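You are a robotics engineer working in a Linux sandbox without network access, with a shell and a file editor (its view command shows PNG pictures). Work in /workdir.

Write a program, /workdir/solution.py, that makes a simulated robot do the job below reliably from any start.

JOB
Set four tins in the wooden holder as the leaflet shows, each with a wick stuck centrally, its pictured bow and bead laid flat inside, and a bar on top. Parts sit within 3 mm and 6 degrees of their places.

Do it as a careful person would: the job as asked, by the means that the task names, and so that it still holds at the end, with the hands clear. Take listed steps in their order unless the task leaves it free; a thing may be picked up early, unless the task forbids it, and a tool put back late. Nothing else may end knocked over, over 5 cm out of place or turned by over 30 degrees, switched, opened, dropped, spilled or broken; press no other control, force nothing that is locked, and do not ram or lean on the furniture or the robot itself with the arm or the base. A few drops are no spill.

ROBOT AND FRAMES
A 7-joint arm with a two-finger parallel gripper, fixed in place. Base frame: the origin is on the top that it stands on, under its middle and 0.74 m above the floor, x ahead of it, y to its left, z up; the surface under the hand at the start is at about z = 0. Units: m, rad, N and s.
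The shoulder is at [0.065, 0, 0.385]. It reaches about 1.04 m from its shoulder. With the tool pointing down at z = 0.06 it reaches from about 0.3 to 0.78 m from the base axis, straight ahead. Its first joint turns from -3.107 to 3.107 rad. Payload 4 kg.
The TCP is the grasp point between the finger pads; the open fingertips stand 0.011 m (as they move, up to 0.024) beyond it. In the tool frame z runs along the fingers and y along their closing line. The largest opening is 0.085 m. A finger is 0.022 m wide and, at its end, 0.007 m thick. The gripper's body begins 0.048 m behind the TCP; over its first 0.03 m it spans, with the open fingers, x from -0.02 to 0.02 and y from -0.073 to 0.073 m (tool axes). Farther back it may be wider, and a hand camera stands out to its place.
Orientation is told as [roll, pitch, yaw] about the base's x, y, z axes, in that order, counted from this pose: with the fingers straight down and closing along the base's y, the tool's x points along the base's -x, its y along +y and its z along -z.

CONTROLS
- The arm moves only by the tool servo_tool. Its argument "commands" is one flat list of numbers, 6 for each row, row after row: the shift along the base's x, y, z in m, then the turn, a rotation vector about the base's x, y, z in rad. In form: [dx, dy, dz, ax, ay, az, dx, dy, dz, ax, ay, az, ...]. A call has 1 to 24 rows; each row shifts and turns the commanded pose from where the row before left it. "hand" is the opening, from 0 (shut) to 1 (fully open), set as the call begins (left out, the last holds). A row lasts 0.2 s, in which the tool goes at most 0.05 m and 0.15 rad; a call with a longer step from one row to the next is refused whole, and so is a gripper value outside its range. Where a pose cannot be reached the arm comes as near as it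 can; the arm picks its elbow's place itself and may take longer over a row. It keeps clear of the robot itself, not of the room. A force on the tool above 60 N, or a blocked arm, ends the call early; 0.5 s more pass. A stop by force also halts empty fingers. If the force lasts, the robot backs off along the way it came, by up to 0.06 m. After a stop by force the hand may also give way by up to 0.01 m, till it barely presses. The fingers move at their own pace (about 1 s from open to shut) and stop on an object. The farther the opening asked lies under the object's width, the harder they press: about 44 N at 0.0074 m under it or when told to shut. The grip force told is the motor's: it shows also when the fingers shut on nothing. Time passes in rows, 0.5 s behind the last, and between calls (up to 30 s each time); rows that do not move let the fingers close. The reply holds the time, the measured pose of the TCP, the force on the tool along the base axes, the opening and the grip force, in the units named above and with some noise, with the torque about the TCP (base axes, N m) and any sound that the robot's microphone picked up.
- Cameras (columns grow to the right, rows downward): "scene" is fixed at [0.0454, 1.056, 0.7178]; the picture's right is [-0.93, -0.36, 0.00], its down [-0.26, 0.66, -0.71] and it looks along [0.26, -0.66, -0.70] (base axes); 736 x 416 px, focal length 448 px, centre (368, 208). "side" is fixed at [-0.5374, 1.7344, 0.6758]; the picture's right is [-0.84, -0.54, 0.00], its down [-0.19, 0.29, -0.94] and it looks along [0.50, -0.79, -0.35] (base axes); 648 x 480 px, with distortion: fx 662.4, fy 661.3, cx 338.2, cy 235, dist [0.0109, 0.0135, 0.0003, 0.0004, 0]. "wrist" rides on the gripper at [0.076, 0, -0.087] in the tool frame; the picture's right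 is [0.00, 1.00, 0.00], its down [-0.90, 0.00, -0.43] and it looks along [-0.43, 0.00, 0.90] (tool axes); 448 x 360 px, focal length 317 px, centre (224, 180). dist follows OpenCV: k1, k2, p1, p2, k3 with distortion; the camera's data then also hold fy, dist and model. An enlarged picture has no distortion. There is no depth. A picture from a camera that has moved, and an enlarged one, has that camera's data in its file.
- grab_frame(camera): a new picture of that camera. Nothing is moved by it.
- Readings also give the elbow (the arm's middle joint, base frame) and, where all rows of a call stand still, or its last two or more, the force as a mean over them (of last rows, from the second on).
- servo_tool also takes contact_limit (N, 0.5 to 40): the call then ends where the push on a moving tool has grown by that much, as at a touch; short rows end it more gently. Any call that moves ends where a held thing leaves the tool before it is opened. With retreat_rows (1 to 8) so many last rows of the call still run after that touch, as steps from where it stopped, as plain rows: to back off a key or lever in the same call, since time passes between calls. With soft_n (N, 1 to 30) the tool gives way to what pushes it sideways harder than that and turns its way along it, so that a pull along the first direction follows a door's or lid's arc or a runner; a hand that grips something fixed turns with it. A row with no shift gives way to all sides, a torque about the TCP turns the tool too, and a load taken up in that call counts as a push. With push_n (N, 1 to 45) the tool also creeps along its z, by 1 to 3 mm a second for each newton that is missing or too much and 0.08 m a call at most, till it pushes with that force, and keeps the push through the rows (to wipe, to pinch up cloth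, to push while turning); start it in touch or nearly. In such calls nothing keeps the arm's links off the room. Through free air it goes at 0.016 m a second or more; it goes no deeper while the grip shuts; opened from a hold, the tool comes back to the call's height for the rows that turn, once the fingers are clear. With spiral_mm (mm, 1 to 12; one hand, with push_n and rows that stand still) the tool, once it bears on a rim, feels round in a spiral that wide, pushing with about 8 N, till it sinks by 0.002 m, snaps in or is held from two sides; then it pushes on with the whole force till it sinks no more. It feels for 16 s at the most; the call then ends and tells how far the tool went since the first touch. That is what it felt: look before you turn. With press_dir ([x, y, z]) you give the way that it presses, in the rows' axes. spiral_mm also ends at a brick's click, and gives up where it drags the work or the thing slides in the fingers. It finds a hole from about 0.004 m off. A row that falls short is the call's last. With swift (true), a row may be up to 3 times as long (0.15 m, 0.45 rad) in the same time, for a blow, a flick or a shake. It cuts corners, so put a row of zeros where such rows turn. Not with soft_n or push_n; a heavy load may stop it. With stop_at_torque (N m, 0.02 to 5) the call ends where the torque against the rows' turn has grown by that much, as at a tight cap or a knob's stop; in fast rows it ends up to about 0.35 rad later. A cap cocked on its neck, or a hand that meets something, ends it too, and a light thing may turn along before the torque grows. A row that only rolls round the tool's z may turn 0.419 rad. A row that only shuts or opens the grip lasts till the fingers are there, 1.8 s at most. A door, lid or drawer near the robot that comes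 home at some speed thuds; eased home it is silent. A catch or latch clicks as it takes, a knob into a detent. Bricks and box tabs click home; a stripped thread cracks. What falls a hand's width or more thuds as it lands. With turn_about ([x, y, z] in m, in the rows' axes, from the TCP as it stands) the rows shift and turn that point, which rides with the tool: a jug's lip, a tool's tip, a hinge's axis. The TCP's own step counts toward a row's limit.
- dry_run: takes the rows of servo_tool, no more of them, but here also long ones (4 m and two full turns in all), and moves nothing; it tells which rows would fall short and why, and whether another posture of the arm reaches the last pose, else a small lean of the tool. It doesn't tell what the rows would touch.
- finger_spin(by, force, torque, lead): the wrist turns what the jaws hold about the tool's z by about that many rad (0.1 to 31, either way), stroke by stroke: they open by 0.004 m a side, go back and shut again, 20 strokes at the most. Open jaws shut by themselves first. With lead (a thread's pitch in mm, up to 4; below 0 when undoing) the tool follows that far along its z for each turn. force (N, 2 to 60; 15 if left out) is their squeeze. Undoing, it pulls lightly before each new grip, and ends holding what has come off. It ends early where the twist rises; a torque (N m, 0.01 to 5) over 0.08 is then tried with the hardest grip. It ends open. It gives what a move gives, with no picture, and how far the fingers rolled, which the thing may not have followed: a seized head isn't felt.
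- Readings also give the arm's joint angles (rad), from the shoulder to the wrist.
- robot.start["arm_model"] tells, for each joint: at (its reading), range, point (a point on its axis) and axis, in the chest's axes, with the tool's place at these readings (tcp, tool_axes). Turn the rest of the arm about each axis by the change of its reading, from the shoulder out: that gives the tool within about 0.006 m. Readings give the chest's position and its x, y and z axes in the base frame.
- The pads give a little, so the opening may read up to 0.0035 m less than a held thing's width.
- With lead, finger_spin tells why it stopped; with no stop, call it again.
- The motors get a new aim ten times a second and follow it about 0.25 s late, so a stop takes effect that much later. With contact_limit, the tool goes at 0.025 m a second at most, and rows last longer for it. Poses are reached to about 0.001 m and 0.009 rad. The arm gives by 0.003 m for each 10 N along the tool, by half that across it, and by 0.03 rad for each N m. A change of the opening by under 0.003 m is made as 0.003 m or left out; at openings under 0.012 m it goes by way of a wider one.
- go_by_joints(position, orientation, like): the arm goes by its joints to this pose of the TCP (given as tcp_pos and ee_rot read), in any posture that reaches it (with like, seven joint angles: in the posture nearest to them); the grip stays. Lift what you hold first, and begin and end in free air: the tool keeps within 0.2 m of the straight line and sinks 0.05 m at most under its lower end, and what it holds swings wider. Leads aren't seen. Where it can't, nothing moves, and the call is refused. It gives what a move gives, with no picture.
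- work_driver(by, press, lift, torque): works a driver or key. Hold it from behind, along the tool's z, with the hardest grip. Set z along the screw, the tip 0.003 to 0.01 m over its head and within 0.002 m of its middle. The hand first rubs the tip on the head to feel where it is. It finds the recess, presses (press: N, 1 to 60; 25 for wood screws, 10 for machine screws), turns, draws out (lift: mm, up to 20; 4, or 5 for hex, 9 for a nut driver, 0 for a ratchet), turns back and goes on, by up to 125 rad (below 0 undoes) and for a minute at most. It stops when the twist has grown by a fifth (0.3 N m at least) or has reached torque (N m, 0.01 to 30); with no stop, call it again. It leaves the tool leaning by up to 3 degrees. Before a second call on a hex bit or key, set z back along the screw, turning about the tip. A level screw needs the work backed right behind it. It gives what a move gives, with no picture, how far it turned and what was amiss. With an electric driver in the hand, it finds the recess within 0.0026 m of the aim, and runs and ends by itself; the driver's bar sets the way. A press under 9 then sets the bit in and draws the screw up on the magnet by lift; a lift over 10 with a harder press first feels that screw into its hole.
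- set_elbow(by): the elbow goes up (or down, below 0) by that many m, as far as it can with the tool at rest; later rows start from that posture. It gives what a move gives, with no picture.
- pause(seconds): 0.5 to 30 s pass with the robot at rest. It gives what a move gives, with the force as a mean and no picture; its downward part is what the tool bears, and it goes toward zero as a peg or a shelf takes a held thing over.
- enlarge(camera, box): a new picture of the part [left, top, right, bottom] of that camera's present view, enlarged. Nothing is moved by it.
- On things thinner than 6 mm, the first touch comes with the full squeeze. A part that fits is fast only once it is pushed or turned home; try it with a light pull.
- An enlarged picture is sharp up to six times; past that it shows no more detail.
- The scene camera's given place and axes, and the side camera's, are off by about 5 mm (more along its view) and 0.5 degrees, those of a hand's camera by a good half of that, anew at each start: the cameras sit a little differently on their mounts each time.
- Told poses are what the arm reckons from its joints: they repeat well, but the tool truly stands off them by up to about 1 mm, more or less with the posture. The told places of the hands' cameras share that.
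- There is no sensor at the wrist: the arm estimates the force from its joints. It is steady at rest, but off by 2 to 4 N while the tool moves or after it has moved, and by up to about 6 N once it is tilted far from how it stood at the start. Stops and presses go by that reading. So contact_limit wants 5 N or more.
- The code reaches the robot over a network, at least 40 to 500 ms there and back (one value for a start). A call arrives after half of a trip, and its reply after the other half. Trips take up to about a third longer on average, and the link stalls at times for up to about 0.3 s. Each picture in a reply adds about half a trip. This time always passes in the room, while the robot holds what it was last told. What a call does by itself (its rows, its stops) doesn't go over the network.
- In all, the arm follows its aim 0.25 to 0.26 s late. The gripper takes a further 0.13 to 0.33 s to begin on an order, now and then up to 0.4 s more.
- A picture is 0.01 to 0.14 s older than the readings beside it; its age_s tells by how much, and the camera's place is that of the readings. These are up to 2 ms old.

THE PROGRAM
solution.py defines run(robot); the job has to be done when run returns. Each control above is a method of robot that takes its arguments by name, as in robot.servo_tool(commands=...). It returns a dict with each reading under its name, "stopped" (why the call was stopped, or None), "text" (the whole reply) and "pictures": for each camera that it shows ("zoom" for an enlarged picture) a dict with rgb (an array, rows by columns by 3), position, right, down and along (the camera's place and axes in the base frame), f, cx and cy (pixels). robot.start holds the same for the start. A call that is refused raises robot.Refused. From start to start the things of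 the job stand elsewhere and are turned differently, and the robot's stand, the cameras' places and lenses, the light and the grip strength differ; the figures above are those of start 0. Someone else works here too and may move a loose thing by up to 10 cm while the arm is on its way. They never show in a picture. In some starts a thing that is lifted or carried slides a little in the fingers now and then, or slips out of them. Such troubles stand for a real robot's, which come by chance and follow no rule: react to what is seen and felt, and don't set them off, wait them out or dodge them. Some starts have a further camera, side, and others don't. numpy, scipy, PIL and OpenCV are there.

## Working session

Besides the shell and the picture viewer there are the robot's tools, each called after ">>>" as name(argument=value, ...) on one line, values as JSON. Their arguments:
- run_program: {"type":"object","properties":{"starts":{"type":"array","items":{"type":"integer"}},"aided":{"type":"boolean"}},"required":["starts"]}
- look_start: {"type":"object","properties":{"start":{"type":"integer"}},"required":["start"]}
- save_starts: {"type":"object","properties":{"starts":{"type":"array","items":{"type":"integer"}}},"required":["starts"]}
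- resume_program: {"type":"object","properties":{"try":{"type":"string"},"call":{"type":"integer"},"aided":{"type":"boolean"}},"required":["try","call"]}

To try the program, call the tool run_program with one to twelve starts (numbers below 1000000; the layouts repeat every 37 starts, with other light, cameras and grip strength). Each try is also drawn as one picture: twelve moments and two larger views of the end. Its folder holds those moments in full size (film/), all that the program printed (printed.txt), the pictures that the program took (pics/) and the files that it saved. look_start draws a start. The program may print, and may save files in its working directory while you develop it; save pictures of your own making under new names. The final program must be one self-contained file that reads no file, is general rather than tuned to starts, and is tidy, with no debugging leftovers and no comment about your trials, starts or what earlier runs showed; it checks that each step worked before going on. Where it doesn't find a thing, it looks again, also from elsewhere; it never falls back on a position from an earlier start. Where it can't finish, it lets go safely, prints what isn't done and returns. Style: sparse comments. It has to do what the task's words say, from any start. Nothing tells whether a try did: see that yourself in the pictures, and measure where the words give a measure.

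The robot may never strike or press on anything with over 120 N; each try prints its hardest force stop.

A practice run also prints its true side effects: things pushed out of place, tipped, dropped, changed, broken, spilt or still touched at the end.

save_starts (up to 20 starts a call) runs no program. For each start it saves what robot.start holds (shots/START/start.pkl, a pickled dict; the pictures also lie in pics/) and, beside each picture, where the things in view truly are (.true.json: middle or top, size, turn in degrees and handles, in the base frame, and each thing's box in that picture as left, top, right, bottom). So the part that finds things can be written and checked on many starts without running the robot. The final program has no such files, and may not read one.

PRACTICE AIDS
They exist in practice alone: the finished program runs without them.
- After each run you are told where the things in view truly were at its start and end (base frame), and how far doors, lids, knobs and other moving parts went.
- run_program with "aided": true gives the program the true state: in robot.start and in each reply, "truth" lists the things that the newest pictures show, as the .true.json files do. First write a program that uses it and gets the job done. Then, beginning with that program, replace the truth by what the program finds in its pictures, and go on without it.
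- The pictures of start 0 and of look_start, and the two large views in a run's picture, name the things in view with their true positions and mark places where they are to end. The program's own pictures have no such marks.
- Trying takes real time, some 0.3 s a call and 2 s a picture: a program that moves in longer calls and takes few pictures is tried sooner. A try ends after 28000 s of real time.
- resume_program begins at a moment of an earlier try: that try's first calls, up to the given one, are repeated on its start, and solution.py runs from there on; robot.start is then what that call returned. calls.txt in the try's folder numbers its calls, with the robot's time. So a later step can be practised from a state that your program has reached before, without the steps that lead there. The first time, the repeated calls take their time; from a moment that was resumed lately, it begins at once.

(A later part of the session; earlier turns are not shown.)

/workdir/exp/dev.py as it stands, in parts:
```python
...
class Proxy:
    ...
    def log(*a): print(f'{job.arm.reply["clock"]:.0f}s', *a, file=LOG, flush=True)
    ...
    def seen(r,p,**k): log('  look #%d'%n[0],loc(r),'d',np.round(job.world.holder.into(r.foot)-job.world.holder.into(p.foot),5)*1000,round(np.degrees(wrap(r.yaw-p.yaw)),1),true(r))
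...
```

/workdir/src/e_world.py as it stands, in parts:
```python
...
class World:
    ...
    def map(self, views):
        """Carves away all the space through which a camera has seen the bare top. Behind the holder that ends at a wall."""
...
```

>>> run_program(starts=[12,13,14,15,16,17], aided=true)

```text
start 12: the program ran to its end; ended at 1685 s after 1332 calls; force stops 0; side effects: none; picture: runs/077_start12/film.png
truly, at the start (base frame, m): unwicked tin middle [0.066, 0.543, 0.013], turned 122.0 degrees; tabbed wick middle [0.079, 0.411, 0.027], turned -162.0 degrees; puffy black bow middle [0.273, 0.345, 0.008], turned -79.0 degrees; large yellow bead middle [0.231, 0.298, 0.011], turned -89.0 degrees; wick bar middle [0.265, 0.643, 0.006], turned 146.0 degrees; unwicked tin middle [0.322, 0.822, 0.013], turned -62.0 degrees; tabbed wick middle [0.312, 0.174, 0.027], turned 121.0 degrees; puffy red bow middle [0.189, 0.343, 0.008], turned -104.0 degrees; large green bead middle [0.315, 0.299, 0.011], turned -89.0 degrees; wick bar middle [0.476, 0.75, 0.006], turned -124.0 degrees; unwicked tin middle [0.155, 0.698, 0.013], turned 139.0 degrees; tabbed wick middle [0.34, 0.225, 0.027], turned 177.0 degrees; puffy blue bow middle [0.315, 0.345, 0.008], turned -89.0 degrees; large pink bead middle [0.189, 0.297, 0.011], turned -89.0 degrees; wick bar middle [0.359, 0.726, 0.006], turned -43.0 degrees; unwicked tin middle [0.133, 0.808, 0.013], turned 108.0 degrees
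truly, at the end (base frame, m): unwicked tin middle [0.19, 0.543, 0.019], turned 109.0 degrees; tabbed wick middle [0.188, 0.544, 0.035], turned -160.0 degrees; puffy black bow middle [0.294, 0.542, 0.013], turned -91.0 degrees; large yellow bead middle [0.268, 0.543, 0.016], turned -142.0 degrees; wick bar middle [0.28, 0.542, 0.035], turned 90.0 degrees; unwicked tin middle [0.189, 0.457, 0.019], turned -65.0 degrees; tabbed wick middle [0.28, 0.458, 0.035], turned -177.0 degrees; puffy red bow middle [0.294, 0.457, 0.013], turned -90.0 degrees; large green bead middle [0.268, 0.457, 0.016], turned -164.0 degrees; wick bar middle [0.188, 0.459, 0.035], turned 90.0 degrees; unwicked tin middle [0.282, 0.543, 0.019], turned 138.0 degrees; tabbed wick middle [0.28, 0.543, 0.035], turned -140.0 degrees; puffy blue bow middle [0.202, 0.543, 0.013], turned -90.0 degrees; large pink bead middle [0.176, 0.544, 0.016], turned -147.0 degrees; wick bar middle [0.281, 0.457, 0.035], turned -89.0 degrees; unwicked tin middle [0.282, 0.457, 0.019], turned 78.0 degrees
bar 4: a bar is not where it was
All four tins are ready.
real 979

start 13: the program ran to its end; ended at 7915 s after 4443 calls; force stops 0; side effects: none; picture: runs/077_start13/film.png
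truly, at the start (base frame, m): unwicked tin middle [0.348, -0.074, 0.013], turned -37.0 degrees; tabbed wick middle [0.089, -0.29, 0.027], turned 32.0 degrees; puffy black bow middle [0.247, -0.251, 0.008], turned -170.0 degrees; large yellow bead middle [0.201, -0.209, 0.011], turned 180.0 degrees; wick bar middle [0.557, -0.331, 0.006], turned 106.0 degrees; unwicked tin middle [0.642, -0.171, 0.013], turned 143.0 degrees; tabbed wick middle [0.278, -0.37, 0.027], turned -133.0 degrees; puffy red bow middle [0.247, -0.167, 0.008], turned 165.0 degrees; large green bead middle [0.201, -0.293, 0.011], turned -180.0 degrees; wick bar middle [0.696, -0.435, 0.006], turned 36.0 degrees; unwicked tin middle [0.695, -0.264, 0.013], turned 80.0 degrees; tabbed wick middle [0.299, -0.318, 0.027], turned 14.0 degrees; puffy blue bow middle [0.247, -0.293, 0.008], turned -180.0 degrees; large pink bead middle [0.201, -0.167, 0.011], turned -180.0 degrees; wick bar middle [0.386, -0.383, 0.006], turned 155.0 degrees; unwicked tin middle [0.542, -0.229, 0.013], turned 115.0 degrees
truly, at the end (base frame, m): unwicked tin middle [0.443, -0.19, 0.019], turned -55.0 degrees; tabbed wick middle [0.443, -0.28, 0.035], turned 116.0 degrees; puffy black bow middle [0.443, -0.294, 0.013], turned 179.0 degrees; large yellow bead middle [0.442, -0.268, 0.016], turned 138.0 degrees; wick bar middle [0.557, -0.331, 0.006], turned 106.0 degrees; unwicked tin middle [0.443, -0.282, 0.019], turned 128.0 degrees; tabbed wick middle [0.443, -0.188, 0.035], turned -74.0 degrees; puffy red bow middle [0.356, -0.293, 0.013], turned 180.0 degrees; large green bead middle [0.356, -0.268, 0.016], turned 162.0 degrees; wick bar middle [0.696, -0.435, 0.006], turned 36.0 degrees; unwicked tin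 middle [0.357, -0.19, 0.019], turned 78.0 degrees; tabbed wick middle [0.356, -0.28, 0.035], turned 63.0 degrees; puffy blue bow middle [0.442, -0.202, 0.013], turned -180.0 degrees; large pink bead middle [0.56, -0.196, 0.007], turned -172.0 degrees; wick bar middle [0.44, -0.055, 0.006], turned -180.0 degrees; unwicked tin middle [0.356, -0.282, 0.019], turned 114.0 degrees
bow 3: the arm was stopped: stopped in row 21: the held thing left the tool; the commanded pose is now the measured one
Stopping: bead 1 does not come right
Not done: bow 1, bead 1, bar 1, bar 2, bar 3, bar 4
real 3792

start 14: the program ran to its end; ended at 1427 s after 1400 calls; force stops 0; side effects: none; picture: runs/077_start14/film.png
truly, at the start (base frame, m): unwicked tin middle [0.047, 0.62, 0.013], turned 115.0 degrees; tabbed wick middle [0.336, 0.468, 0.027], turned 153.0 degrees; puffy black bow middle [0.238, 0.354, 0.008], turned -76.0 degrees; large yellow bead middle [0.199, 0.304, 0.011], turned -86.0 degrees; wick bar middle [0.447, 0.789, 0.006], turned -23.0 degrees; unwicked tin middle [0.229, 0.656, 0.013], turned 42.0 degrees; tabbed wick middle [0.363, 0.386, 0.027], turned -54.0 degrees; puffy red bow middle [0.154, 0.347, 0.008], turned -101.0 degrees; large green bead middle [0.283, 0.311, 0.011], turned -86.0 degrees; wick bar middle [0.342, 0.763, 0.006], turned 145.0 degrees; unwicked tin middle [0.23, 0.765, 0.013], turned 118.0 degrees; tabbed wick middle [0.347, 0.285, 0.027], turned 100.0 degrees; puffy blue bow middle [0.28, 0.357, 0.008], turned -86.0 degrees; large pink bead middle [0.157, 0.301, 0.011], turned -86.0 degrees; wick bar middle [0.366, 0.687, 0.006], turned 176.0 degrees; unwicked tin middle [0.064, 0.795, 0.013], turned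 -168.0 degrees
truly, at the end (base frame, m): unwicked tin middle [0.281, 0.544, 0.019], turned 92.0 degrees; tabbed wick middle [0.188, 0.457, 0.035], turned -155.0 degrees; puffy black bow middle [0.238, 0.354, 0.008], turned -76.0 degrees; large yellow bead middle [0.199, 0.304, 0.011], turned -86.0 degrees; wick bar middle [0.447, 0.789, 0.006], turned -23.0 degrees; unwicked tin middle [0.19, 0.543, 0.019], turned 52.0 degrees; tabbed wick middle [0.279, 0.544, 0.035], turned -21.0 degrees; puffy red bow middle [0.154, 0.347, 0.008], turned -101.0 degrees; large green bead middle [0.283, 0.311, 0.011], turned -86.0 degrees; wick bar middle [0.342, 0.763, 0.006], turned 145.0 degrees; unwicked tin middle [0.189, 0.457, 0.019], turned 118.0 degrees; tabbed wick middle [0.188, 0.539, 0.035], turned 170.0 degrees; puffy blue bow middle [0.2, 0.542, 0.016], turned -20.0 degrees; large pink bead middle [0.157, 0.301, 0.011], turned -86.0 degrees; wick bar middle [0.366, 0.687, 0.006], turned 176.0 degrees; unwicked tin middle [0.282, 0.458, 0.019], turned 163.0 degrees
bow 1: the bow is not in its place
bow 1: no bow was found
bow 1: a bow is not where it was
bow 1: no bow was found
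bow 1: no bow was found
bow 1: no bow was found
bow 1: no bow was found
bow 1: no bow was found
bow 1: no bow was found
Stopping: bow 1 could not be put in
Not done: wick 1, bow 1, bow 2, bow 3, bow 4, bead 1, bead 2, bead 3, bead 4, bar 1, bar 2, bar 3, bar 4
real 969

start 15: the program ran to its end; ended at 3474 s after 2225 calls; force stops 0; side effects: none; picture: runs/077_start15/film.png
truly, at the start (base frame, m): unwicked tin middle [0.03, 0.695, 0.013], turned -50.0 degrees; tabbed wick middle [0.24, 0.24, 0.008], turned -14.0 degrees; puffy black bow middle [0.301, 0.297, 0.008], turned -80.0 degrees; large yellow bead middle [0.259, 0.251, 0.011], turned -90.0 degrees; wick bar middle [0.395, 0.604, 0.006], turned 51.0 degrees; unwicked tin middle [0.451, 0.705, 0.013], turned -62.0 degrees; tabbed wick middle [0.343, 0.414, 0.033], turned -44.0 degrees; puffy red bow middle [0.217, 0.297, 0.008], turned -105.0 degrees; large green bead middle [0.343, 0.251, 0.011], turned -90.0 degrees; wick bar middle [0.447, 0.376, 0.006], turned 92.0 degrees; unwicked tin middle [0.181, 0.69, 0.013], turned 121.0 degrees; tabbed wick middle [0.226, 0.34, 0.027], turned -35.0 degrees; puffy blue bow middle [0.343, 0.297, 0.008], turned -90.0 degrees; large pink bead middle [0.217, 0.251, 0.011], turned -90.0 degrees; wick bar middle [0.309, 0.606, 0.006], turned 129.0 degrees; unwicked tin middle [0.202, 0.78, 0.013], turned 177.0 degrees
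truly, at the end (base frame, m): unwicked tin middle [0.331, 0.493, 0.019], turned -89.0 degrees; tabbed wick middle [0.238, 0.408, 0.035], turned -173.0 degrees; puffy black bow middle [0.343, 0.494, 0.013], turned -89.0 degrees; large yellow bead middle [0.316, 0.492, 0.016], turned -69.0 degrees; wick bar middle [0.239, 0.493, 0.035], turned 89.0 degrees; unwicked tin middle [0.332, 0.407, 0.019], turned -61.0 degrees; tabbed wick middle [0.33, 0.406, 0.035], turned -26.0 degrees; puffy red bow middle [0.344, 0.406, 0.013], turned -89.0 degrees; large green bead middle [0.319, 0.407, 0.016], turned -141.0 degrees; wick bar middle [0.33, 0.492, 0.035], turned 90.0 degrees; unwicked tin middle [0.239, 0.493, 0.019], turned 117.0 degrees; tabbed wick middle [0.238, 0.494, 0.035], turned -11.0 degrees; puffy blue bow middle [0.252, 0.493, 0.013], turned -90.0 degrees; large pink bead middle [0.226, 0.493, 0.016], turned 60.0 degrees; wick bar middle [0.331, 0.406, 0.035], turned 91.0 degrees; unwicked tin middle [0.239, 0.407, 0.019], turned 72.0 degrees
tin 1: the grip on a tin failed
bead 1: a bead is not where it was
All four tins are ready.
real 1777

start 16: the program ran to its end; ended at 9198 s after 4910 calls; force stops 0; side effects: none; picture: runs/077_start16/film.png
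truly, at the start (base frame, m): unwicked tin middle [0.267, 0.185, 0.013], turned -113.0 degrees; tabbed wick middle [0.489, -0.02, 0.027], turned 54.0 degrees; puffy black bow middle [0.317, -0.039, 0.008], turned -125.0 degrees; large yellow bead middle [0.255, -0.041, 0.011], turned -135.0 degrees; wick bar middle [0.711, 0.217, 0.006], turned -154.0 degrees; unwicked tin middle [0.538, 0.359, 0.013], turned 162.0 degrees; tabbed wick middle [0.397, -0.104, 0.027], turned 38.0 degrees; puffy red bow middle [0.258, 0.021, 0.008], turned -150.0 degrees; large green bead middle [0.314, -0.1, 0.011], turned -135.0 degrees; wick bar middle [0.406, 0.261, 0.006], turned -149.0 degrees; unwicked tin middle [0.628, 0.154, 0.013], turned -29.0 degrees; tabbed wick middle [0.259, -0.197, 0.027], turned -180.0 degrees; puffy blue bow middle [0.347, -0.068, 0.008], turned -135.0 degrees; large pink bead middle [0.225, -0.011, 0.011], turned -135.0 degrees; wick bar middle [0.62, 0.284, 0.006], turned -78.0 degrees; unwicked tin middle [0.516, 0.244, 0.013], turned -10.0 degrees
truly, at the end (base frame, m): unwicked tin middle [0.351, 0.083, 0.019], turned -131.0 degrees; tabbed wick middle [0.411, 0.145, 0.035], turned 136.0 degrees; puffy black bow middle [0.486, 0.07, 0.013], turned -134.0 degrees; large yellow bead middle [0.468, 0.09, 0.016], turned -157.0 degrees; wick bar middle [0.711, 0.217, 0.006], turned -154.0 degrees; unwicked tin middle [0.416, 0.018, 0.019], turned 135.0 degrees; tabbed wick middle [0.476, 0.08, 0.035], turned 108.0 degrees; puffy red bow middle [0.425, 0.009, 0.013], turned -135.0 degrees; large green bead middle [0.406, 0.028, 0.016], turned -61.0 degrees; wick bar middle [0.406, 0.261, 0.006], turned -149.0 degrees; unwicked tin middle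 [0.412, 0.144, 0.019], turned -23.0 degrees; tabbed wick middle [0.415, 0.02, 0.035], turned -89.0 degrees; puffy blue bow middle [0.42, 0.135, 0.013], turned -136.0 degrees; large pink bead middle [0.403, 0.154, 0.016], turned 169.0 degrees; wick bar middle [0.62, 0.284, 0.006], turned -78.0 degrees; unwicked tin middle [0.477, 0.079, 0.019], turned -21.0 degrees
bead 2: a bead is not where it was
bead 2: the bead slipped out
bead 4: the bead slipped out
bead 4: the arm was stopped: stopped in row 3: the held thing left the tool; the commanded pose is now the measured one
bead 4: the bead slipped out
bead 4: the arm was stopped: stopped in row 3: the held thing left the tool; the commanded pose is now the measured one
Stopping: bead 4 does not come right
Not done: bead 4, bar 1, bar 2, bar 3, bar 4
real 4237

start 17: the program ran to its end; ended at 4002 s after 2439 calls; force stops 0; side effects: none; picture: runs/077_start17/film.png
truly, at the start (base frame, m): unwicked tin middle [0.559, 0.328, 0.013], turned 7.0 degrees; tabbed wick middle [0.322, 0.1, 0.027], turned 30.0 degrees; puffy black bow middle [0.423, -0.003, 0.008], turned -125.0 degrees; large yellow bead middle [0.361, -0.006, 0.011], turned -135.0 degrees; wick bar middle [0.729, 0.336, 0.006], turned 148.0 degrees; unwicked tin middle [0.793, 0.197, 0.013], turned -52.0 degrees; tabbed wick middle [0.468, 0.011, 0.027], turned 127.0 degrees; puffy red bow middle [0.364, 0.056, 0.008], turned -150.0 degrees; large green bead middle [0.42, -0.065, 0.011], turned -135.0 degrees; wick bar middle [0.655, 0.155, 0.006], turned 120.0 degrees; unwicked tin middle [0.594, 0.46, 0.013], turned 36.0 degrees; tabbed wick middle [0.301, -0.072, 0.033], turned -180.0 degrees; puffy blue bow middle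 [0.453, -0.033, 0.008], turned -135.0 degrees; large pink bead middle [0.331, 0.024, 0.011], turned -135.0 degrees; wick bar middle [0.739, 0.148, 0.006], turned -24.0 degrees; unwicked tin middle [0.675, 0.251, 0.013], turned -89.0 degrees
truly, at the end (base frame, m): unwicked tin middle [0.515, 0.199, 0.029], turned -67.0 degrees; tabbed wick middle [0.521, 0.054, 0.035], turned 65.0 degrees; puffy black bow middle [0.591, 0.105, 0.013], turned -135.0 degrees; large yellow bead middle [0.361, -0.006, 0.011], turned -135.0 degrees; wick bar middle [0.729, 0.336, 0.006], turned 148.0 degrees; unwicked tin middle [0.458, 0.118, 0.019], turned -52.0 degrees; tabbed wick middle [0.582, 0.116, 0.035], turned 167.0 degrees; puffy red bow middle [0.531, 0.043, 0.013], turned -134.0 degrees; large green bead middle [0.42, -0.065, 0.011], turned -135.0 degrees; wick bar middle [0.655, 0.155, 0.006], turned 120.0 degrees; unwicked tin middle [0.523, 0.052, 0.019], turned -39.0 degrees; tabbed wick middle [0.456, 0.119, 0.035], turned -131.0 degrees; puffy blue bow middle [0.52, 0.186, 0.021], turned -156.0 degrees; large pink bead middle [0.52, 0.087, 0.022], turned -136.0 degrees; wick bar middle [0.739, 0.148, 0.006], turned -24.0 degrees; unwicked tin middle [0.583, 0.114, 0.019], turned -91.0 degrees
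bead 1: the grip on a bead failed
bead 1: a label is not where it was
bead 1: a label is not where it was
bead 1: a label is not where it was
bead 1: a label is not where it was
bead 1: a label is not where it was
bead 1: a label is not where it was
bead 1: a label is not where it was
bead 1: a label is not where it was
Stopping: bead 1 could not be put in
Not done: wick 1, bead 2, bead 3, bead 4, bar 1, bar 2, bar 3, bar 4
real 1986
```

```bash
cd /workdir && grep -n '!!' runs/077_start14/log.txt | head -3 && SKIP='glide|took' ./cl 077 14 520 720 190 | head -50
```

```text
165:!! bow 1: the bow is not in its place
181:!! bow 1: no bow was found
197:!! bow 1: a bow is not where it was
522s look #61 bow [ 43.87 -143.73 4. ] yaw 4.5 sc 0.92 d [-0.28 0.27] -0.1 TRUE [ 43.18 -144.01 8. ] yaw 4 tilt 0
525s feel [ -0.19 -0.23 -13.76] False z 30.0 F [ 0.5 -0.9 -1. ]
533s look #62 tin [-45.82 43.02 6. ] yaw -0.0 sc 1.00 d [-0.08 -0.19] 0.0 TRUE [-46.67 42.06 19. ] yaw 134 tilt 0
533s look #63 bow [-34.89 42.89 72.08] yaw 0.5 sc 0.85 d [-0.26 -0.81] 0.4 TRUE [-35.67 42.05 76. ] yaw -0 tilt 0
537s feel [ 0.28 0.3 -17.78] False z 43.4 F [-0.1 -0.7 0. ]
557s I #65 0 | tin [0.62 0.73] m0.32 t0 | wick [-1.47 -0.06] m0.74 t0 | bow [15.72 4.81] -176.8 m29.46 t135
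557s W withdraw 0 ('bead',)
565s look #66 tin [-45.66 44.25 6. ] yaw -0.0 sc 0.98 d [-0.27 0.52] 0.0 TRUE [-46.67 43.06 19. ] yaw 134 tilt 0
568s look #67 tin [-45.11 43.92 6. ] yaw -0.0 sc 0.97 d [0.27 0.18] 0.0 TRUE [-45.67 42.06 19. ] yaw 135 tilt 0
580s look #68 tin [-46.51 43.57 6. ] yaw -0.0 sc 0.97 d [-1.13 -0.16] 0.0 TRUE [-47.67 42.06 19. ] yaw 135 tilt 0
583s W centred 0
587s I #70 0 | tin [-0.27 0.29] m0.13 t0 | wick [-2.34 -0.5 ] m0.80 t0 | bow [15.04 4.41] -175.7 m29.28 t133
600s STOP stopped in row 3: the force on the tool changed by as much as was asked
601s STOP stopped in row 3: the force on the tool changed by as much as was asked
601s feel [-0. -0. -8.] True z 47.0 F [-0.1 -1.1 2.8]
615s I #72 0 | tin [ 0.23 -0.52] m0.19 t0 | wick [-1.75 -1.5 ] m0.77 t0 | bow [14.82 5.03] -148.5 m24.74 t136
627s STOP stopped in row 3: the force on the tool changed by as much as was asked
628s STOP stopped in row 3: the force on the tool changed by as much as was asked
628s feel [-0. -0. -8.] True z 46.6 F [-1. -0.6 1.3]
644s I #74 0 | tin [ 0.39 -0.44] m0.20 t0 | wick [-1.51 -2.03] m0.84 t0 | bow [13.11 2.63] -138.5 m23.09 t127
656s STOP stopped in row 3: the force on the tool changed by as much as was asked
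657s STOP stopped in row 2: the force on the tool changed by as much as was asked
657s feel [-0. -0. -8.] True z 46.5 F [-1.7 -0.8 1.4]
675s I #76 0 | tin [ 0.13 -0.46] m0.16 t0 | wick [-1.34 -2.29] m0.88 t0 | bow [12.76 2.88] -124.4 m20.73 t127
688s STOP stopped in row 3: the force on the tool changed by as much as was asked
689s STOP stopped in row 3: the force on the tool changed by as much as was asked
689s feel [-0. -0. -8.] True z 45.2 F [-0.2 0.8 1.1]
!! bow 1: the bow is not in its place
706s W withdraw 0 ('bow', 'bead', 'bar')
```

```bash
cd /workdir && ./cl 077 13 600 2100 210 | head -90
```

```text
610s lifts True
625s I #52 2 | tin [-0.61 0.25] m0.22 t0 | wick [-2.56 -0. ] m0.85 t0
656s W centred 2
661s I #57 2 | tin [-0.33 0.15] m0.12 t0 | wick [-2.29 -0.09] m0.76 t0
661s PLAN 3 wick [ 20.8 -325.14 0. ] yaw 90.0 ax [-0. -0. 1.] sc 0.94 cost 0.0 twist -0.06 w 0.018
715s lifts True
726s I #65 3 | tin [-0.11 -0.07] m0.04 t0 | wick [-1.52 -0.53] m0.54
726s PLAN 0 bow [ 56.88 -153.02 4. ] yaw 0.1 sc 0.86 cost 0.0 twist -0.58 w 0.032
778s I #70 0 | tin [-0.12 0.38] m0.13 t0 | wick [-1.32 -0.09] m0.44 t0 | bow [9.99 0.61] 1.5 m0.52 t6
804s I #72 0 | tin [0.45 0.22] m0.17 t0 | wick [-0.76 -0.17] m0.42 t0 | bow [11.28 0.61] 0.4 m0.80 t6
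828s I #74 0 | tin [0.58 0.12] m0.20 t0 | wick [-0.57 -0.34] m0.42 t0 | bow [12.21 0.22] 0.9 m1.05 t5
852s I #76 0 | tin [ 0.03 -0.5 ] m0.17 t0 | wick [-1.16 -0.94] m0.50 t0 | bow [12.09 -0.4 ] 1.1 m1.02 t0
880s I #78 0 | tin [-0.07 -0.5 ] m0.17 t0 | wick [-1.22 -0.98] m0.52 t0 | bow [11.98 -0.66] -0.6 m1.00 t0
906s I #80 0 | tin [-0.13 -0.37] m0.13 t0 | wick [-1.32 -0.77] m0.51 t0 | bow [12.36 -0.33] -0.4 m1.13 t0
936s I #82 0 | tin [-0.24 -0.33] m0.13 t0 | wick [-1.42 -0.69] m0.53 t0 | bow [11.79 -0.64] -0.9 m1.00 t0
959s I #84 0 | tin [-0.21 -0.36] m0.14 t0 | wick [-1.37 -0.82] m0.53 t0 | bow [12.02 -0.86] -1.1 m1.07 t0
984s I #86 0 | tin [-0.22 -0.36] m0.14 t0 | wick [-1.41 -0.55] m0.51 t0 | bow [12.16 -0.45] -0.4 m1.10 t0
1012s I #88 0 | tin [-0.25 -0.34] m0.14 t0 | wick [-1.42 -0.69] m0.53 t0 | bow [11.79 -0.74] -0.0 m1.00 t0
1012s PLAN 1 bow [ 15.15 -153.13 4. ] yaw 9.9 sc 0.82 cost 0.0 twist -0.48 w 0.032
1058s I #93 1 | tin [ 0.26 -0.62] m0.22 t0 | wick [-1.72 -0.34] m0.67 t0 | bow [10.95 -1.25] -0.8 m0.80 t5
1085s I #95 1 | tin [ 0.62 -0.06] m0.21 t0 | wick [-1.39 -0.02] m0.67 t0 | bow [12.02 -0.95] -1.6 m1.04 t0
1108s W centred 1
1113s I #99 1 | tin [-0.3 -0.03] m0.10 t0 | wick [-2.34 0.08] m0.78 t0 | bow [11.48 -0.87] -1.7 m0.96 t0
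1143s I #101 1 | tin [-0.4 -0.17] m0.14 t0 | wick [-2.37 0.14] m0.79 t0 | bow [10.82 0.37] -0.1 m0.78 t0
1143s PLAN 2 bow [ -69.09 -152.96 4. ] yaw -15.1 sc 0.88 cost 0.8 direct False lean [23. -6. 0.] twist -0.75 w 0.032
!! bow 3 in row 21: the held thing left the tool
1280s STOCK 704 
 bar [146.91 -14.07 0. ] yaw 64.9 sc 1.00 
 bar [198.98 295.99 0. ] yaw 126.9 sc 0.97 
 bar [ 131.94 -190.9 0. ] yaw 103.6 sc 0.96 
 bar [ 95.57 156.98 0. ] yaw 15.7 sc 0.95 
 bead [ -69.2 -199. 4. ] yaw 160.2 sc 0.88 
 bead [ 57.09 -198.94 4. ] yaw -127.6 sc 0.87 
 bead [ 14.8 -199.16 4. ] yaw 169.9 sc 0.86 
 bow [ -27.2 -152.77 4. ] yaw 20.2 sc 0.86 
 bow [-145.01 35.92 0. ] yaw 80.5 sc 0.86 
 bead [ -27.09 -199.17 4. ] yaw -179.0 sc 0.85
1298s I #104 2 | tin [-0.3 0.16] m0.11 t0 | wick [-2.26 -0.06] m0.75 t0
1318s W examined bow [-145.73 35.72 0. ] yaw 80.1 sc 0.89 flat True [0. 0. 1.] TRUE [-145.22 36.08 4. ] yaw 80 tilt 0
1318s PLAN 2 bow [-145.73 35.72 0. ] yaw 80.1 sc 0.89 cost 0.0 twist 0.06 w 0.032
1372s I #112 2 | tin [ 0.14 -0.39] m0.14 t0 | wick [-1.72 -0.49] m0.62 t0 | bow [10.82 -0.62] -0.2 m0.69 t5
1404s I #114 2 | tin [ 0.82 -0.39] m0.30 t0 | wick [-0.98 -0.53] m0.60 t0 | bow [11.69 -0.52] 0.3 m0.91 t5
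1427s W centred 2
1436s I #118 2 | tin [-0.14 -0.3 ] m0.11 t0 | wick [-2. -0.48] m0.68 t0 | bow [11.61 -0.55] 0.2 m0.91 t0
1476s I #120 2 | tin [-0.27 -0.53] m0.20 t0 | wick [-2.12 -0.57] m0.73 t0 | bow [10.99 -0.65] m0.77 t0
1476s PLAN 3 bow [ -27.2 -152.77 4. ] yaw 20.2 sc 0.86 cost 0.0 twist -0.39 w 0.032
1518s I #125 3 | tin [ 0.23 -0.41] m0.16 t0 | wick [-1.17 -0.83] m0.49 | bow [10.96 -0.15] 0.8 m0.69
1545s I #127 3 | tin [ 0.39 -0.46] m0.20 t0 | wick [-1.02 -0.9 ] m0.49 | bow [11.6 -0.24] 1.5 m0.87
1572s I #129 3 | tin [ 0.55 -0.14] m0.19 t0 | wick [-0.79 -0.55] m0.47 | bow [12.31 -0.34] 1.6 m1.08
1597s I #131 3 | tin [ 0.32 -0.24] m0.13 t0 | wick [-1.09 -0.63] m0.49 | bow [12.07 -1. ] -0.3 m1.06
1627s I #133 3 | tin [ 0.34 -0.15] m0.13 t0 | wick [-1.04 -0.55] m0.48 | bow [12.5 -0.29] -0.5 m1.14
1659s I #135 3 | tin [-0.25 -0.2 ] m0.11 t0 | wick [-1.69 -0.5 ] m0.59 | bow [11.52 -0.57] -0.4 m0.92
1659s PLAN 0 bead [ -69.2 -199. 4. ] yaw 160.2 sc 0.88 cost 0.83 direct False lean [15. 4. -0.] twist -0.32 w 0.022
1697s parked
1719s W examined bead [-160.85 20.38 0. ] yaw -150.0 sc 0.95 flat False [0. 0. 1.] TRUE [-161.21 20.06 7. ] yaw 51 tilt 0
1719s W stood True 51 tilt 0
1719s PLAN 0 bead [-160.85 20.38 0. ] yaw -150.0 sc 0.95 cost 0.0 twist -0.05 w 0.022
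1776s I #144 0 | tin [-0.34 -0.24] m0.14 t0 | wick [-1.58 -0.59] m0.56 t0 | bow [11.71 -0.67] -0.2 m1.01 t0 | bead [-13.31 -2.91] m1.00 t0
1776s W withdraw 0 ('bead',)
1776s PLAN None bead [-59.31 40.09 8. ] yaw 90.0 sc 0.96 cost 0.0 direct False lean [-6. -1. 0.] twist -0.99 w 0.0172
1815s parked
1822s I #147 0 | tin [-0.28 0.36] m0.15 t0 | wick [-1.41 -0.07] m0.47 t0 | bow [11.81 0.41] 0.5 m1.01 t0
1822s W withdraw 0 ('bead',)
1850s I #149 0 | tin [-0.43 -0.15] m0.15 t0 | wick [-1.64 -0.46] m0.57 t0 | bow [11.62 -0.87] m1.03 t0
1876s I #151 0 | tin [-0.4 -0.11] m0.14 t0 | wick [-1.66 -0.26] m0.56 t0 | bow [11.67 -0.34] 0.1 m1.01 t0
1899s I #153 0 | tin [-0.33 -0.12] m0.12 t0 | wick [-1.59 -0.28] m0.54 t0 | bow [11.72 -0.59] -0.1 m1.01 t0
1929s I #155 0 | tin [-0.34 -0.07] m0.12 t0 | wick [-1.56 -0.23] m0.53 t0 | bow [11.68 -0.21] -0.1 m0.99 t0
1952s I #157 0 | tin [-0.32 -0.02] m0.11 t0 | wick [-1.47 -0.38] m0.51 t0 | bow [11.74 -0.63] -0.0 m1.02 t0
1982s I #159 0 | tin [-0.3 -0.06] m0.10 t0 | wick [-1.5 -0.44] m0.52 t0 | bow [11.76 -0.4 ] m1.01 t0
2005s I #161 0 | tin [-0.32 -0.01] m0.11 t0 | wick [-1.73 0.32] m0.59 t0 | bow [11.91 -0.24] 0.1 m1.06 t0
2031s I #163 0 | tin [-0.35 0.04] m0.12 t0 | wick [-1.71 -0.06] m0.57 t0 | bow [11.71 0.13] 0.3 m1.00 t0
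2055s I #165 0 | tin [-0.35 0.02] m0.12 t0 | wick [-1.61 -0.24] m0.54 t0 | bow [11.84 0. ] 0.5 m1.04 t0
2075s W examined bead [-160.57 40.11 0. ] yaw 150.0 sc 0.95 flat False [0. 0. 1.] TRUE [-160.22 40.06 7. ] yaw 43 tilt 0
2075s W stood True 43 tilt 0
2075s PLAN 0 bead [-160.57 40.11 0. ] yaw 150.0 sc 0.95 cost 0.0 twist -0.06 w 0.022
```

```bash
cd /workdir && cat > an3.py <<'EOF'
import re,glob,numpy as np,sys
num=r'(-?[\d.]+(?:e-?\d+)?)'
R=[]
for f in sorted(sum([glob.glob(f'runs/{r}_*/log.txt') for r in sys.argv[1:]],[])):
    L=open(f).read().split('\n'); seen={}; first={}
    for i,l in enumerate(L):
        m=re.search(r'INSPECT #\d+ (\d) \| tin \[ *'+num+' +'+num+r' *\].*?wick \[ *'+num+' +'+num,l)
        if m:
            k=int(m[1]); tx,ty,wx,wy=map(float,m.groups()[1:])
            if 'bar' not in l: seen.setdefault(k,[]).append((wx-tx,wy-ty))
            if k not in first:
                t=w=None; n=0
                for p in L[i-1::-1]:
                    if 'PLAN' in p: break
                    q=re.search(r'look #\d+ (tin|wick) \[ *'+num+' +'+num+' +'+num,p)
                    if q and q[1]=='wick' and float(q[4])<10: n+=1
                    if q and q[1]=='tin' and t is None: t=np.array([float(q[2]),float(q[3])])
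                    if q and q[1]=='wick' and w is None: w=np.array([float(q[2]),float(q[3])])
                first[k]=(w-t,n-1) if w is not None and t is not None else (np.array([np.nan]*2),0)
    s=''
    for k in sorted(seen):
        a=np.median(seen[k],0); R.append([*a,*first[k][0]]); s+=f' | {a[0]:.2f} {a[1]:.2f} ({first[k][0][0]:.2f} {first[k][0][1]:.2f} n{first[k][1]})'
    print(f[5:16],s)
R=np.array(R); print(np.nanmean(R,0),np.nanstd(R,0),np.nanmean(R[:,:2]-R[:,2:],0),np.nanstd(R[:,:2]-R[:,2:],0))
EOF
python an3.py 070 071 077
```

```text
070_start10  | -1.28 1.32 (-1.07 0.90 n3) | -1.75 0.69 (-2.01 -0.29 n4) | -1.51 0.27 (-1.53 0.07 n2) | -1.81 0.90 (-1.82 0.77 n3)
070_start2/  | -1.52 -0.15 (-1.46 -0.35 n2) | -0.54 -0.23 (-1.79 -0.77 n1) | -1.69 0.15 (-1.37 0.10 n3) | -1.75 0.38 (-1.70 0.10 n1)
070_start3/  | -2.36 0.86 (-2.14 0.55 n1) | -2.11 0.73 (-1.92 0.37 n2) | -1.69 0.91 (-1.79 0.51 n4) | -1.66 0.12 (-1.42 0.13 n3)
070_start5/  | -2.41 0.02 (-2.22 0.09 n1) | -1.54 -0.19 (-1.39 -0.01 n2) | -1.67 -0.46 (-1.72 -0.41 n1) | -1.98 0.42 (-1.69 0.57 n3)
070_start6/  | -2.00 0.35 (-1.93 0.23 n2) | -1.66 0.88 (-1.41 0.87 n3) | -1.44 0.19 (-1.39 0.43 n3) | -2.05 -0.07 (-1.88 -0.03 n2)
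070_start8/  | -1.81 0.66 (-1.50 0.81 n1) | -2.19 1.60 (-2.20 0.89 n4) | -2.07 0.13 (-1.32 0.52 n1) | -2.14 -0.56 (-1.87 -0.40 n1)
071_start0/  | -1.94 -0.70 (-1.77 -0.55 n1) | -2.00 -0.86 (-2.02 -0.67 n1) | -2.40 0.73 (-2.41 0.16 n4) | -1.38 0.79 (-1.14 0.79 n3)
071_start1/  | -1.51 -0.24 (-1.41 -0.35 n1) | -1.70 -0.51 (-1.89 -0.70 n1) | -1.21 0.05 (-1.15 0.20 n1) | -1.54 0.79 (-1.50 0.47 n4)
071_start11  | -1.81 -0.24 (-1.64 -0.21 n1) | -1.25 -0.11 (-1.38 -0.53 n1) | -2.09 0.78 (-1.72 0.19 n3) | -1.77 -0.39 (-1.50 -0.27 n1)
071_start4/  | -1.95 0.01 (-1.76 -0.56 n2) | -2.60 -0.14 (-1.83 -0.15 n1) | -1.64 -0.25 (-1.48 -0.35 n1) | -2.12 0.63 (-1.99 0.92 n3)
071_start7/ 
071_start9/ 
077_start12  | -1.63 0.74 (-1.67 0.39 n4) | -1.70 -0.49 (-1.75 -0.68 n1) | -1.52 0.77 (-1.54 0.39 n2) | -1.31 0.67 (-1.26 0.33 n7)
077_start13  | -1.20 -0.37 (-1.35 -0.46 n1) | -2.02 0.17 (-1.82 0.27 n1) | -1.86 -0.16 (-1.80 -0.09 n3) | -1.42 -0.30 (-1.27 -0.12 n1)
077_start14  | -1.65 -3.60 (-2.06 -0.32 n1) | -1.91 0.38 (-1.91 0.33 n1) | -2.12 0.26 (-2.24 0.34 n2) | -1.49 -0.31 (-1.44 0.00 n1)
077_start15  | -1.29 0.45 (-1.13 0.32 n2) | -1.74 0.55 (-2.05 0.85 n2) | -1.50 -0.79 (-1.51 -1.01 n1) | -2.01 0.87 (-1.82 1.03 n3)
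077_start16  | -1.94 -0.24 (-1.88 -0.27 n1) | -2.16 -0.31 (-1.89 -0.22 n4) | -2.36 0.40 (-2.18 0.12 n4) | -1.46 0.14 (-1.58 -0.15 n1)
077_start17  | -1.50 -0.09 (-1.50 0.01 n3) | -1.84 0.77 (-1.62 0.58 n1) | -1.73 0.23 (-1.79 0.09 n1) | -2.02 -0.18 (-1.99 -0.30 n1)
[-1.76429687  0.13742187 -1.6903125   0.08546875] [0.35446468 0.70566015 0.30242235 0.48207212] [-0.07398438  0.05195313] [0.2573804  0.49905036]
```

```bash
cd /workdir && grep -E "INSPECT.*bead" runs/077_start13/log.txt | tr -s ' ' | sed 's/ s[01]\.[0-9]*//g; s/ 0.0 m/ m/g; s/INSPECT #[0-9]*//' | cut -c1-170 | head -8; echo; ./cl 077 16 900 9999 200 | grep -E "bead \[[^]]*\] m|!!|W (stood|roll)" | cut -c1-180 | head -70
```

```text
1776s  0 | tin [-0.34 -0.24] m0.14 t0 | wick [-1.58 -0.59] m0.56 t0 | bow [11.71 -0.67] -0.2 m1.01 t0 | bead [-13.31 -2.91] m1.00 t0
2124s  0 | tin [-0.36 0.07] m0.12 t0 | wick [-1.57 -0.15] m0.53 t0 | bow [11.83 0.05] 0.5 m1.04 t0 | bead [-14.04 0.72] m0.54 t0
2464s  0 | tin [-0.36 -0.14] m0.13 t0 | wick [-1.53 -0.59] m0.54 t0 | bow [11.76 -0.52] 0.3 m1.03 t0 | bead [-13.01 -2.63] minf t38
2852s  0 | tin [-0.32 -0.21] m0.13 t0 | wick [-1.52 -0.52] m0.54 t0 | bow [11.74 -0.63] -0.5 m1.01 t0 | bead [-14.19 0.68] m0.58 t0
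3202s  0 | tin [-0.25 -0.29] m0.13 t0 | wick [-1.35 -0.76] m0.52 t0 | bow [12.57 0.12] 0.1 m1.24 t0 | bead [-13.42 0.43] m0.31 t0
3608s  0 | tin [-0.25 -0.1 ] m0.09 t0 | wick [-1.51 -0.42] m0.52 t0 | bow [11.75 -0.5 ] -0.4 m0.99 t0 | bead [-13.13 -0.03] m0.18 t0
3662s  1 | tin [-0.1 -0.47] m0.16 t0 | wick [-2.07 -0.24] m0.70 t0 | bow [11.1 -0.01] -0.0 m0.77 t0 | bead [-15.06 -5.44] minf t38
3817s  1 | tin [-0.14 -0.5 ] m0.17 t0 | wick [-2.21 -0.34] m0.74 t0 | bow [11.42 0.19] 0.7 m0.88 t0 | bead [-14.36 -2.57] minf t38

1685s W roll True [6.48 5.44 0. ] 3 tilt 73
1705s W stood True 14 tilt 0
1774s I #141 0 | tin [ 0.83 -0.13] m0.28 t0 | wick [-1.37 -0.36] m0.73 t0 | bow [12.12 0.39] 0.1 m1.03 t0 | bead [-13.89 0.23] m0.71 t0
1842s W stood True 21 tilt 0
1918s I #152 0 | tin [-0.12 0.4 ] m0.14 t0 | wick [-2.06 0.2 ] m0.69 t0 | bow [11.19 1.1 ] 1.3 m0.84 t0 | bead [-15.49 2.78] minf t38
2008s W roll True [ 2.07 -2.85 0. ] 2 tilt 38
2063s W roll True [8.04 1.3 0. ] 6 tilt 71
2083s W stood True 56 tilt 0
2147s I #172 0 | tin [-0.2 -0.13] m0.08 t0 | wick [-2.32 -0.46] m0.79 t0 | bow [11.06 0.63] 0.4 m0.81 t0 | bead [-15.51 0.13] minf t33
2358s W roll True [ 2.33 -2.59 0. ] 0 tilt 38
2374s W stood True 36 tilt 0
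2436s I #194 0 | tin [-0.53 -0.14] m0.18 t0 | wick [-2.62 -0.36] m0.88 t0 | bow [10.76 -0.73] 0.3 m0.80 t0 | bead [-15.55 0.47] m1.00 t0
2537s W stood True 19 tilt 0
2595s I #207 0 | tin [-0.48 0.1 ] m0.16 t0 | wick [-2.63 -0.66] m0.90 t0 | bow [10.79 -1.11] -1.3 m0.87 t0 | bead [-14.76 2.75] minf t38
2764s W roll True [ 4.15 -1.3 0. ] 8 tilt 38
2782s W stood True 27 tilt 0
2854s I #228 0 | tin [-0.17 0.25] m0.10 t0 | wick [-2.19 -0.08] m0.73 t0 | bow [11.1 -0.99] -0.7 m0.88 t0 | bead [-14.22 0.7 ] m0.59 t0
!! bead 2: a bead is not where it was
3051s W roll False [-1.3 -3.37 0. ] tilt 148
3051s W stood False tilt 148
!! bead 2: the bead slipped out
3248s W roll True [1.56 3.11 0. ] tilt 149
3297s W roll True [15.55 0. 0. ] tilt 180
3339s W roll True [7.78 1.04 0. ] 9 tilt 73
3400s W roll True [ 5.98 -14.36 0. ] tilt 148
3440s W roll True [ 2.07 -3.89 0. ] 9 tilt 38
3460s W stood True 19 tilt 0
3532s I #263 1 | tin [-0.59 0.12] m0.20 t0 | wick [-2.63 0.08] m0.88 t0 | bow [12.07 1.14] 0.3 m1.23 t0 | bead [-15.86 -3.44] minf t38
3708s W roll True [-2.07 4.92 0. ] 4 tilt 38
3726s W stood True 49 tilt 0
3787s I #285 1 | tin [-0.65 -0.01] m0.22 t0 | wick [-2.92 -0.43] m0.98 t0 | bow [10.83 -0.26] -2.9 m0.84 t0 | bead [-14.09 1.62] minf t38
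3958s W roll True [ 1.04 -3.37 0. ] 4 tilt 38
3974s W stood True 47 tilt 0
4023s I #307 1 | tin [-0.34 0.65] m0.24 t0 | wick [-2.66 0.3 ] m0.89 t0 | bow [11.21 -0.1 ] -0.7 m0.89 t0 | bead [-15.13 0.32] minf t38
4110s W roll True [-1.04 5.18 0. ] 9 tilt 38
4128s W stood True 44 tilt 0
4177s I #321 1 | tin [-0.18 0.66] m0.23 t0 | wick [-2.35 0.42] m0.80 t0 | bow [11.06 0.21] 0.5 m0.78 t0 | bead [-14.41 1.19] m0.72 t0
4197s W roll False [-1.04 -3.11 0. ] tilt 148
4197s W stood False tilt 148
4276s W roll True [-3.37 -1.81 0. ] tilt 142
4294s W stood True tilt 180
4361s I #336 2 | tin [-0.23 -0.22] m0.11 t0 | wick [-2.84 0.14] m0.95 t0 | bow [11.39 -0.1 ] -0.1 m0.87 t0 | bead [-15.27 -0.05] m0.89 t180
4380s W roll False [-1.04 -3.89 0. ] 
4380s W stood False 
4468s W roll True [-4.15 -0.52 0. ] 
4511s W roll True [15.55 0. 0. ] 
4558s W roll True [3.11 0. 0. ] 
4613s W roll True [-11. -11. 0.] 
4667s W roll True [-11.89 -3.17 0. ] 
4716s W roll True [7.65 9.11 0. ] 
4758s W roll True [15.55 0. 0. ] 
4794s W roll True [ 8.29 -0.52 0. ] 
4848s W roll True [ 1.03 15.52 0. ] 
4892s W roll True [0.26 4.15 0. ] 
4946s W roll True [ 1.56 -8.04 0. ] 
4962s W stood True 
5017s I #396 3 | tin [0.01 0.47] m0.16 t0 | wick [-1.61 0.3 ] m0.55 | bow [11.68 1.18] 2.3 m0.97 | bead [-16.31 1.66] minf
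5223s W roll True [2.07 3.37 0. ] 
5267s W roll True [15.55 0. 0. ] 
5306s W roll True [3.11 1.81 0. ] 
5367s W roll True [6.48 3.37 0. ] 
5428s W roll True [7.52 3.89 0. ] 
5448s W stood True 
5501s I #436 3 | tin [-0.04 0.66] m0.22 t0 | wick [-1.31 0.73] m0.50 | bow [11.59 0.65] 0.4 m0.89 | bead [-15.83 -0.63] m1.15
5715s W stood True 
5763s I #457 3 | tin [-0.22 0.18] m0.09 t0 | wick [-1.83 0.29] m0.62 | bow [11.45 -0.16] -0.2 m0.89 | bead [-15.06 -3.05] minf
5978s W roll True [0.26 4.41 0. ] 
5996s W stood True 
6060s I #481 3 | tin [ 0.39 -0.02] m0.13 t0 | wick [-0.97 0.21] m0.46 | bow [12.03 -0.57] -0.5 m1.01 | bead [-14.45 -0.05] minf
6176s W stood True 
```

```bash
cd /workdir && SKIP='zzz' ./cl 077 16 1843 1918 200; awk '$2+0>=1885 && $2+0<=1914' runs/077_start16/trace.txt | tr -s ' ' | sed 's/servo //; s/\[ /[/g; s/\. / /g; s/ q \[[^]]*\]//' | cut -c1-130; SKIP='zzz' ./cl 077 16 2100 2147 200
```

```text
1851s look #148 bead [-40.44 161.2 0. ] yaw 105.1 sc 0.96 d [-0.01 1.5 ] 0.0 TRUE [-41.76 159.3 7. ] yaw -21 tilt 0
1856s feel [ 0.44 0.25 -14.06] False z 29.3 F [2. 0. 0.2]
1865s took gap 0.0144 17.7
1872s look #149 tin [-45.7 42.24 6. ] yaw 45.1 sc 1.00 d [ 0.56 -0.43] 0.0 TRUE [-47.21 41.91 19. ] yaw 108 tilt 0
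1872s look #150 bead [-61.3 42. 71.58] yaw 31.7 sc 0.95 d [-0.97 -0.76] 0.0 TRUE [-62.77 41.88 79. ] yaw -93 tilt 3
1883s glide left -0.67
1896s glide left -0.88
1903s glide left -1.23
1918s I #152 0 | tin [-0.12 0.4 ] m0.14 t0 | wick [-2.06 0.2 ] m0.69 t0 | bow [11.19 1.1 ] 1.3 m0.84 t0 | bead [-15.49 2.78] minf t38
1918s W withdraw 0 ('bead',)
1918s PLAN None bead [-61.49 45.78 8. ] yaw 45.1 sc 0.96 cost 0.0 direct False lean [-5. -4. 0.] twist -1.44 w 0.0172
1052 1886s 2 [0.2 0.1 0.5 0.7 -0.7 0 ] -> [411.6 145.4 42.5] [3 2 2384.] F [0 0 -1.] 0.0144 
1053 1887s 1 [0.2 0.1 -0.3 0 0 0 ] -> [411.5 145.3 42.4] [3 2 2384.] F [0 0 -1.] 0.0144 
1054 1888s 1 [0.2 0.1 -0.2 0 0 0 ] -> [411.9 146.2 41.5] [3 2 2384.] F [1 -1 0.] 0.0144 
1055 1890s 1 [0 -0.3 0.2 0 0 0 ] -> [412 145.9 42 ] [3 2 2384.] F [1 -1 -0.] 0.0144 
1056 1893s 12 [-1 1 0 0 0 0.] -> [411.1 146.3 42 ] [3 2 2384.] F [1 -0 -0.] 0.0144 
1057 1894s 2 [-0.1 0.1 0 0 0 0 ] -> [411.1 146.3 42 ] [3 2 2384.] F [1 -0 -0.] 0.0144 
1058 1896s 2 [-0.1 0.1 0 0 0 0 ] -> [410.6 147.7 41.8] [3 2 2384.] F [2 -1 1.] 0.0144 
1059 1897s 1 [1.4 -2.1 0 0 0 0 ] -> [412.4 145.3 42.1] [3 2 2384.] F [1 1 0.] 0.0144 
1060 1898s 2 [-0.4 0.3 -0.2 0.7 -0.7 0 ] -> [412.2 145.4 42 ] [3 2 2384.] F [1 1 0.] 0.0144 
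1061 1903s 16 [-1.3 1.3 0 0 0 0 ] -> [409.9 147.5 41.9] [3 2 2384.] F [2 -1 -1.] 0.0144 
1062 1904s 1 [0 0 0 0 0 0.] -> [409.8 147.4 41.9] [3 2 2384.] F [2 -0 -1.] 0.0182 
1063 1906s 1 [0 0 0 0 0 0.] -> [409.9 147.4 41.9] [3 2 2384.] F [2 -0 -1.] 0.0182 
1064 1908s 5 [0.7 -0.7 12 0 0 0 ] -> [410.4 146.8 54.4] [2 2 2384.] F [0 -0 -0.] 0.0182 
1065 1910s 5 [0 0 58 0 0 0.] -> [409.7 146.3 112.6] [2 2 2384.] F [2 1 -1.] 0.0182 
1066 1912s 1 [0 0 0 0 0 0.] -> [409.7 146.1 111.8] [3 2 2384.] F [2 1 -1.] 0.0851 
2104s took gap 0.0141 17.0
2108s look #169 tin [-45.74 42.97 6. ] yaw 45.1 sc 0.99 d [ 0.66 -0.39] 0.0 TRUE [-47.21 41.91 19. ] yaw 107 tilt 0
2108s look #170 bead [-60.86 43.81 72.03] yaw 58.5 sc 0.95 d [-1.36 0.41] 0.0 TRUE [-62.77 43.29 79. ] yaw -20 tilt 2
2117s glide left -0.76
2124s glide left -0.62
2132s glide left 0.09
2147s I #172 0 | tin [-0.2 -0.13] m0.08 t0 | wick [-2.32 -0.46] m0.79 t0 | bow [11.06 0.63] 0.4 m0.81 t0 | bead [-15.51 0.13] minf t33
2147s W withdraw 0 ('bead',)
2147s PLAN None bead [-61.51 43.13 8. ] yaw 45.1 sc 0.96 cost 0.0 direct False lean [-5. -5. 0.] twist -1.3 w 0.0172
```

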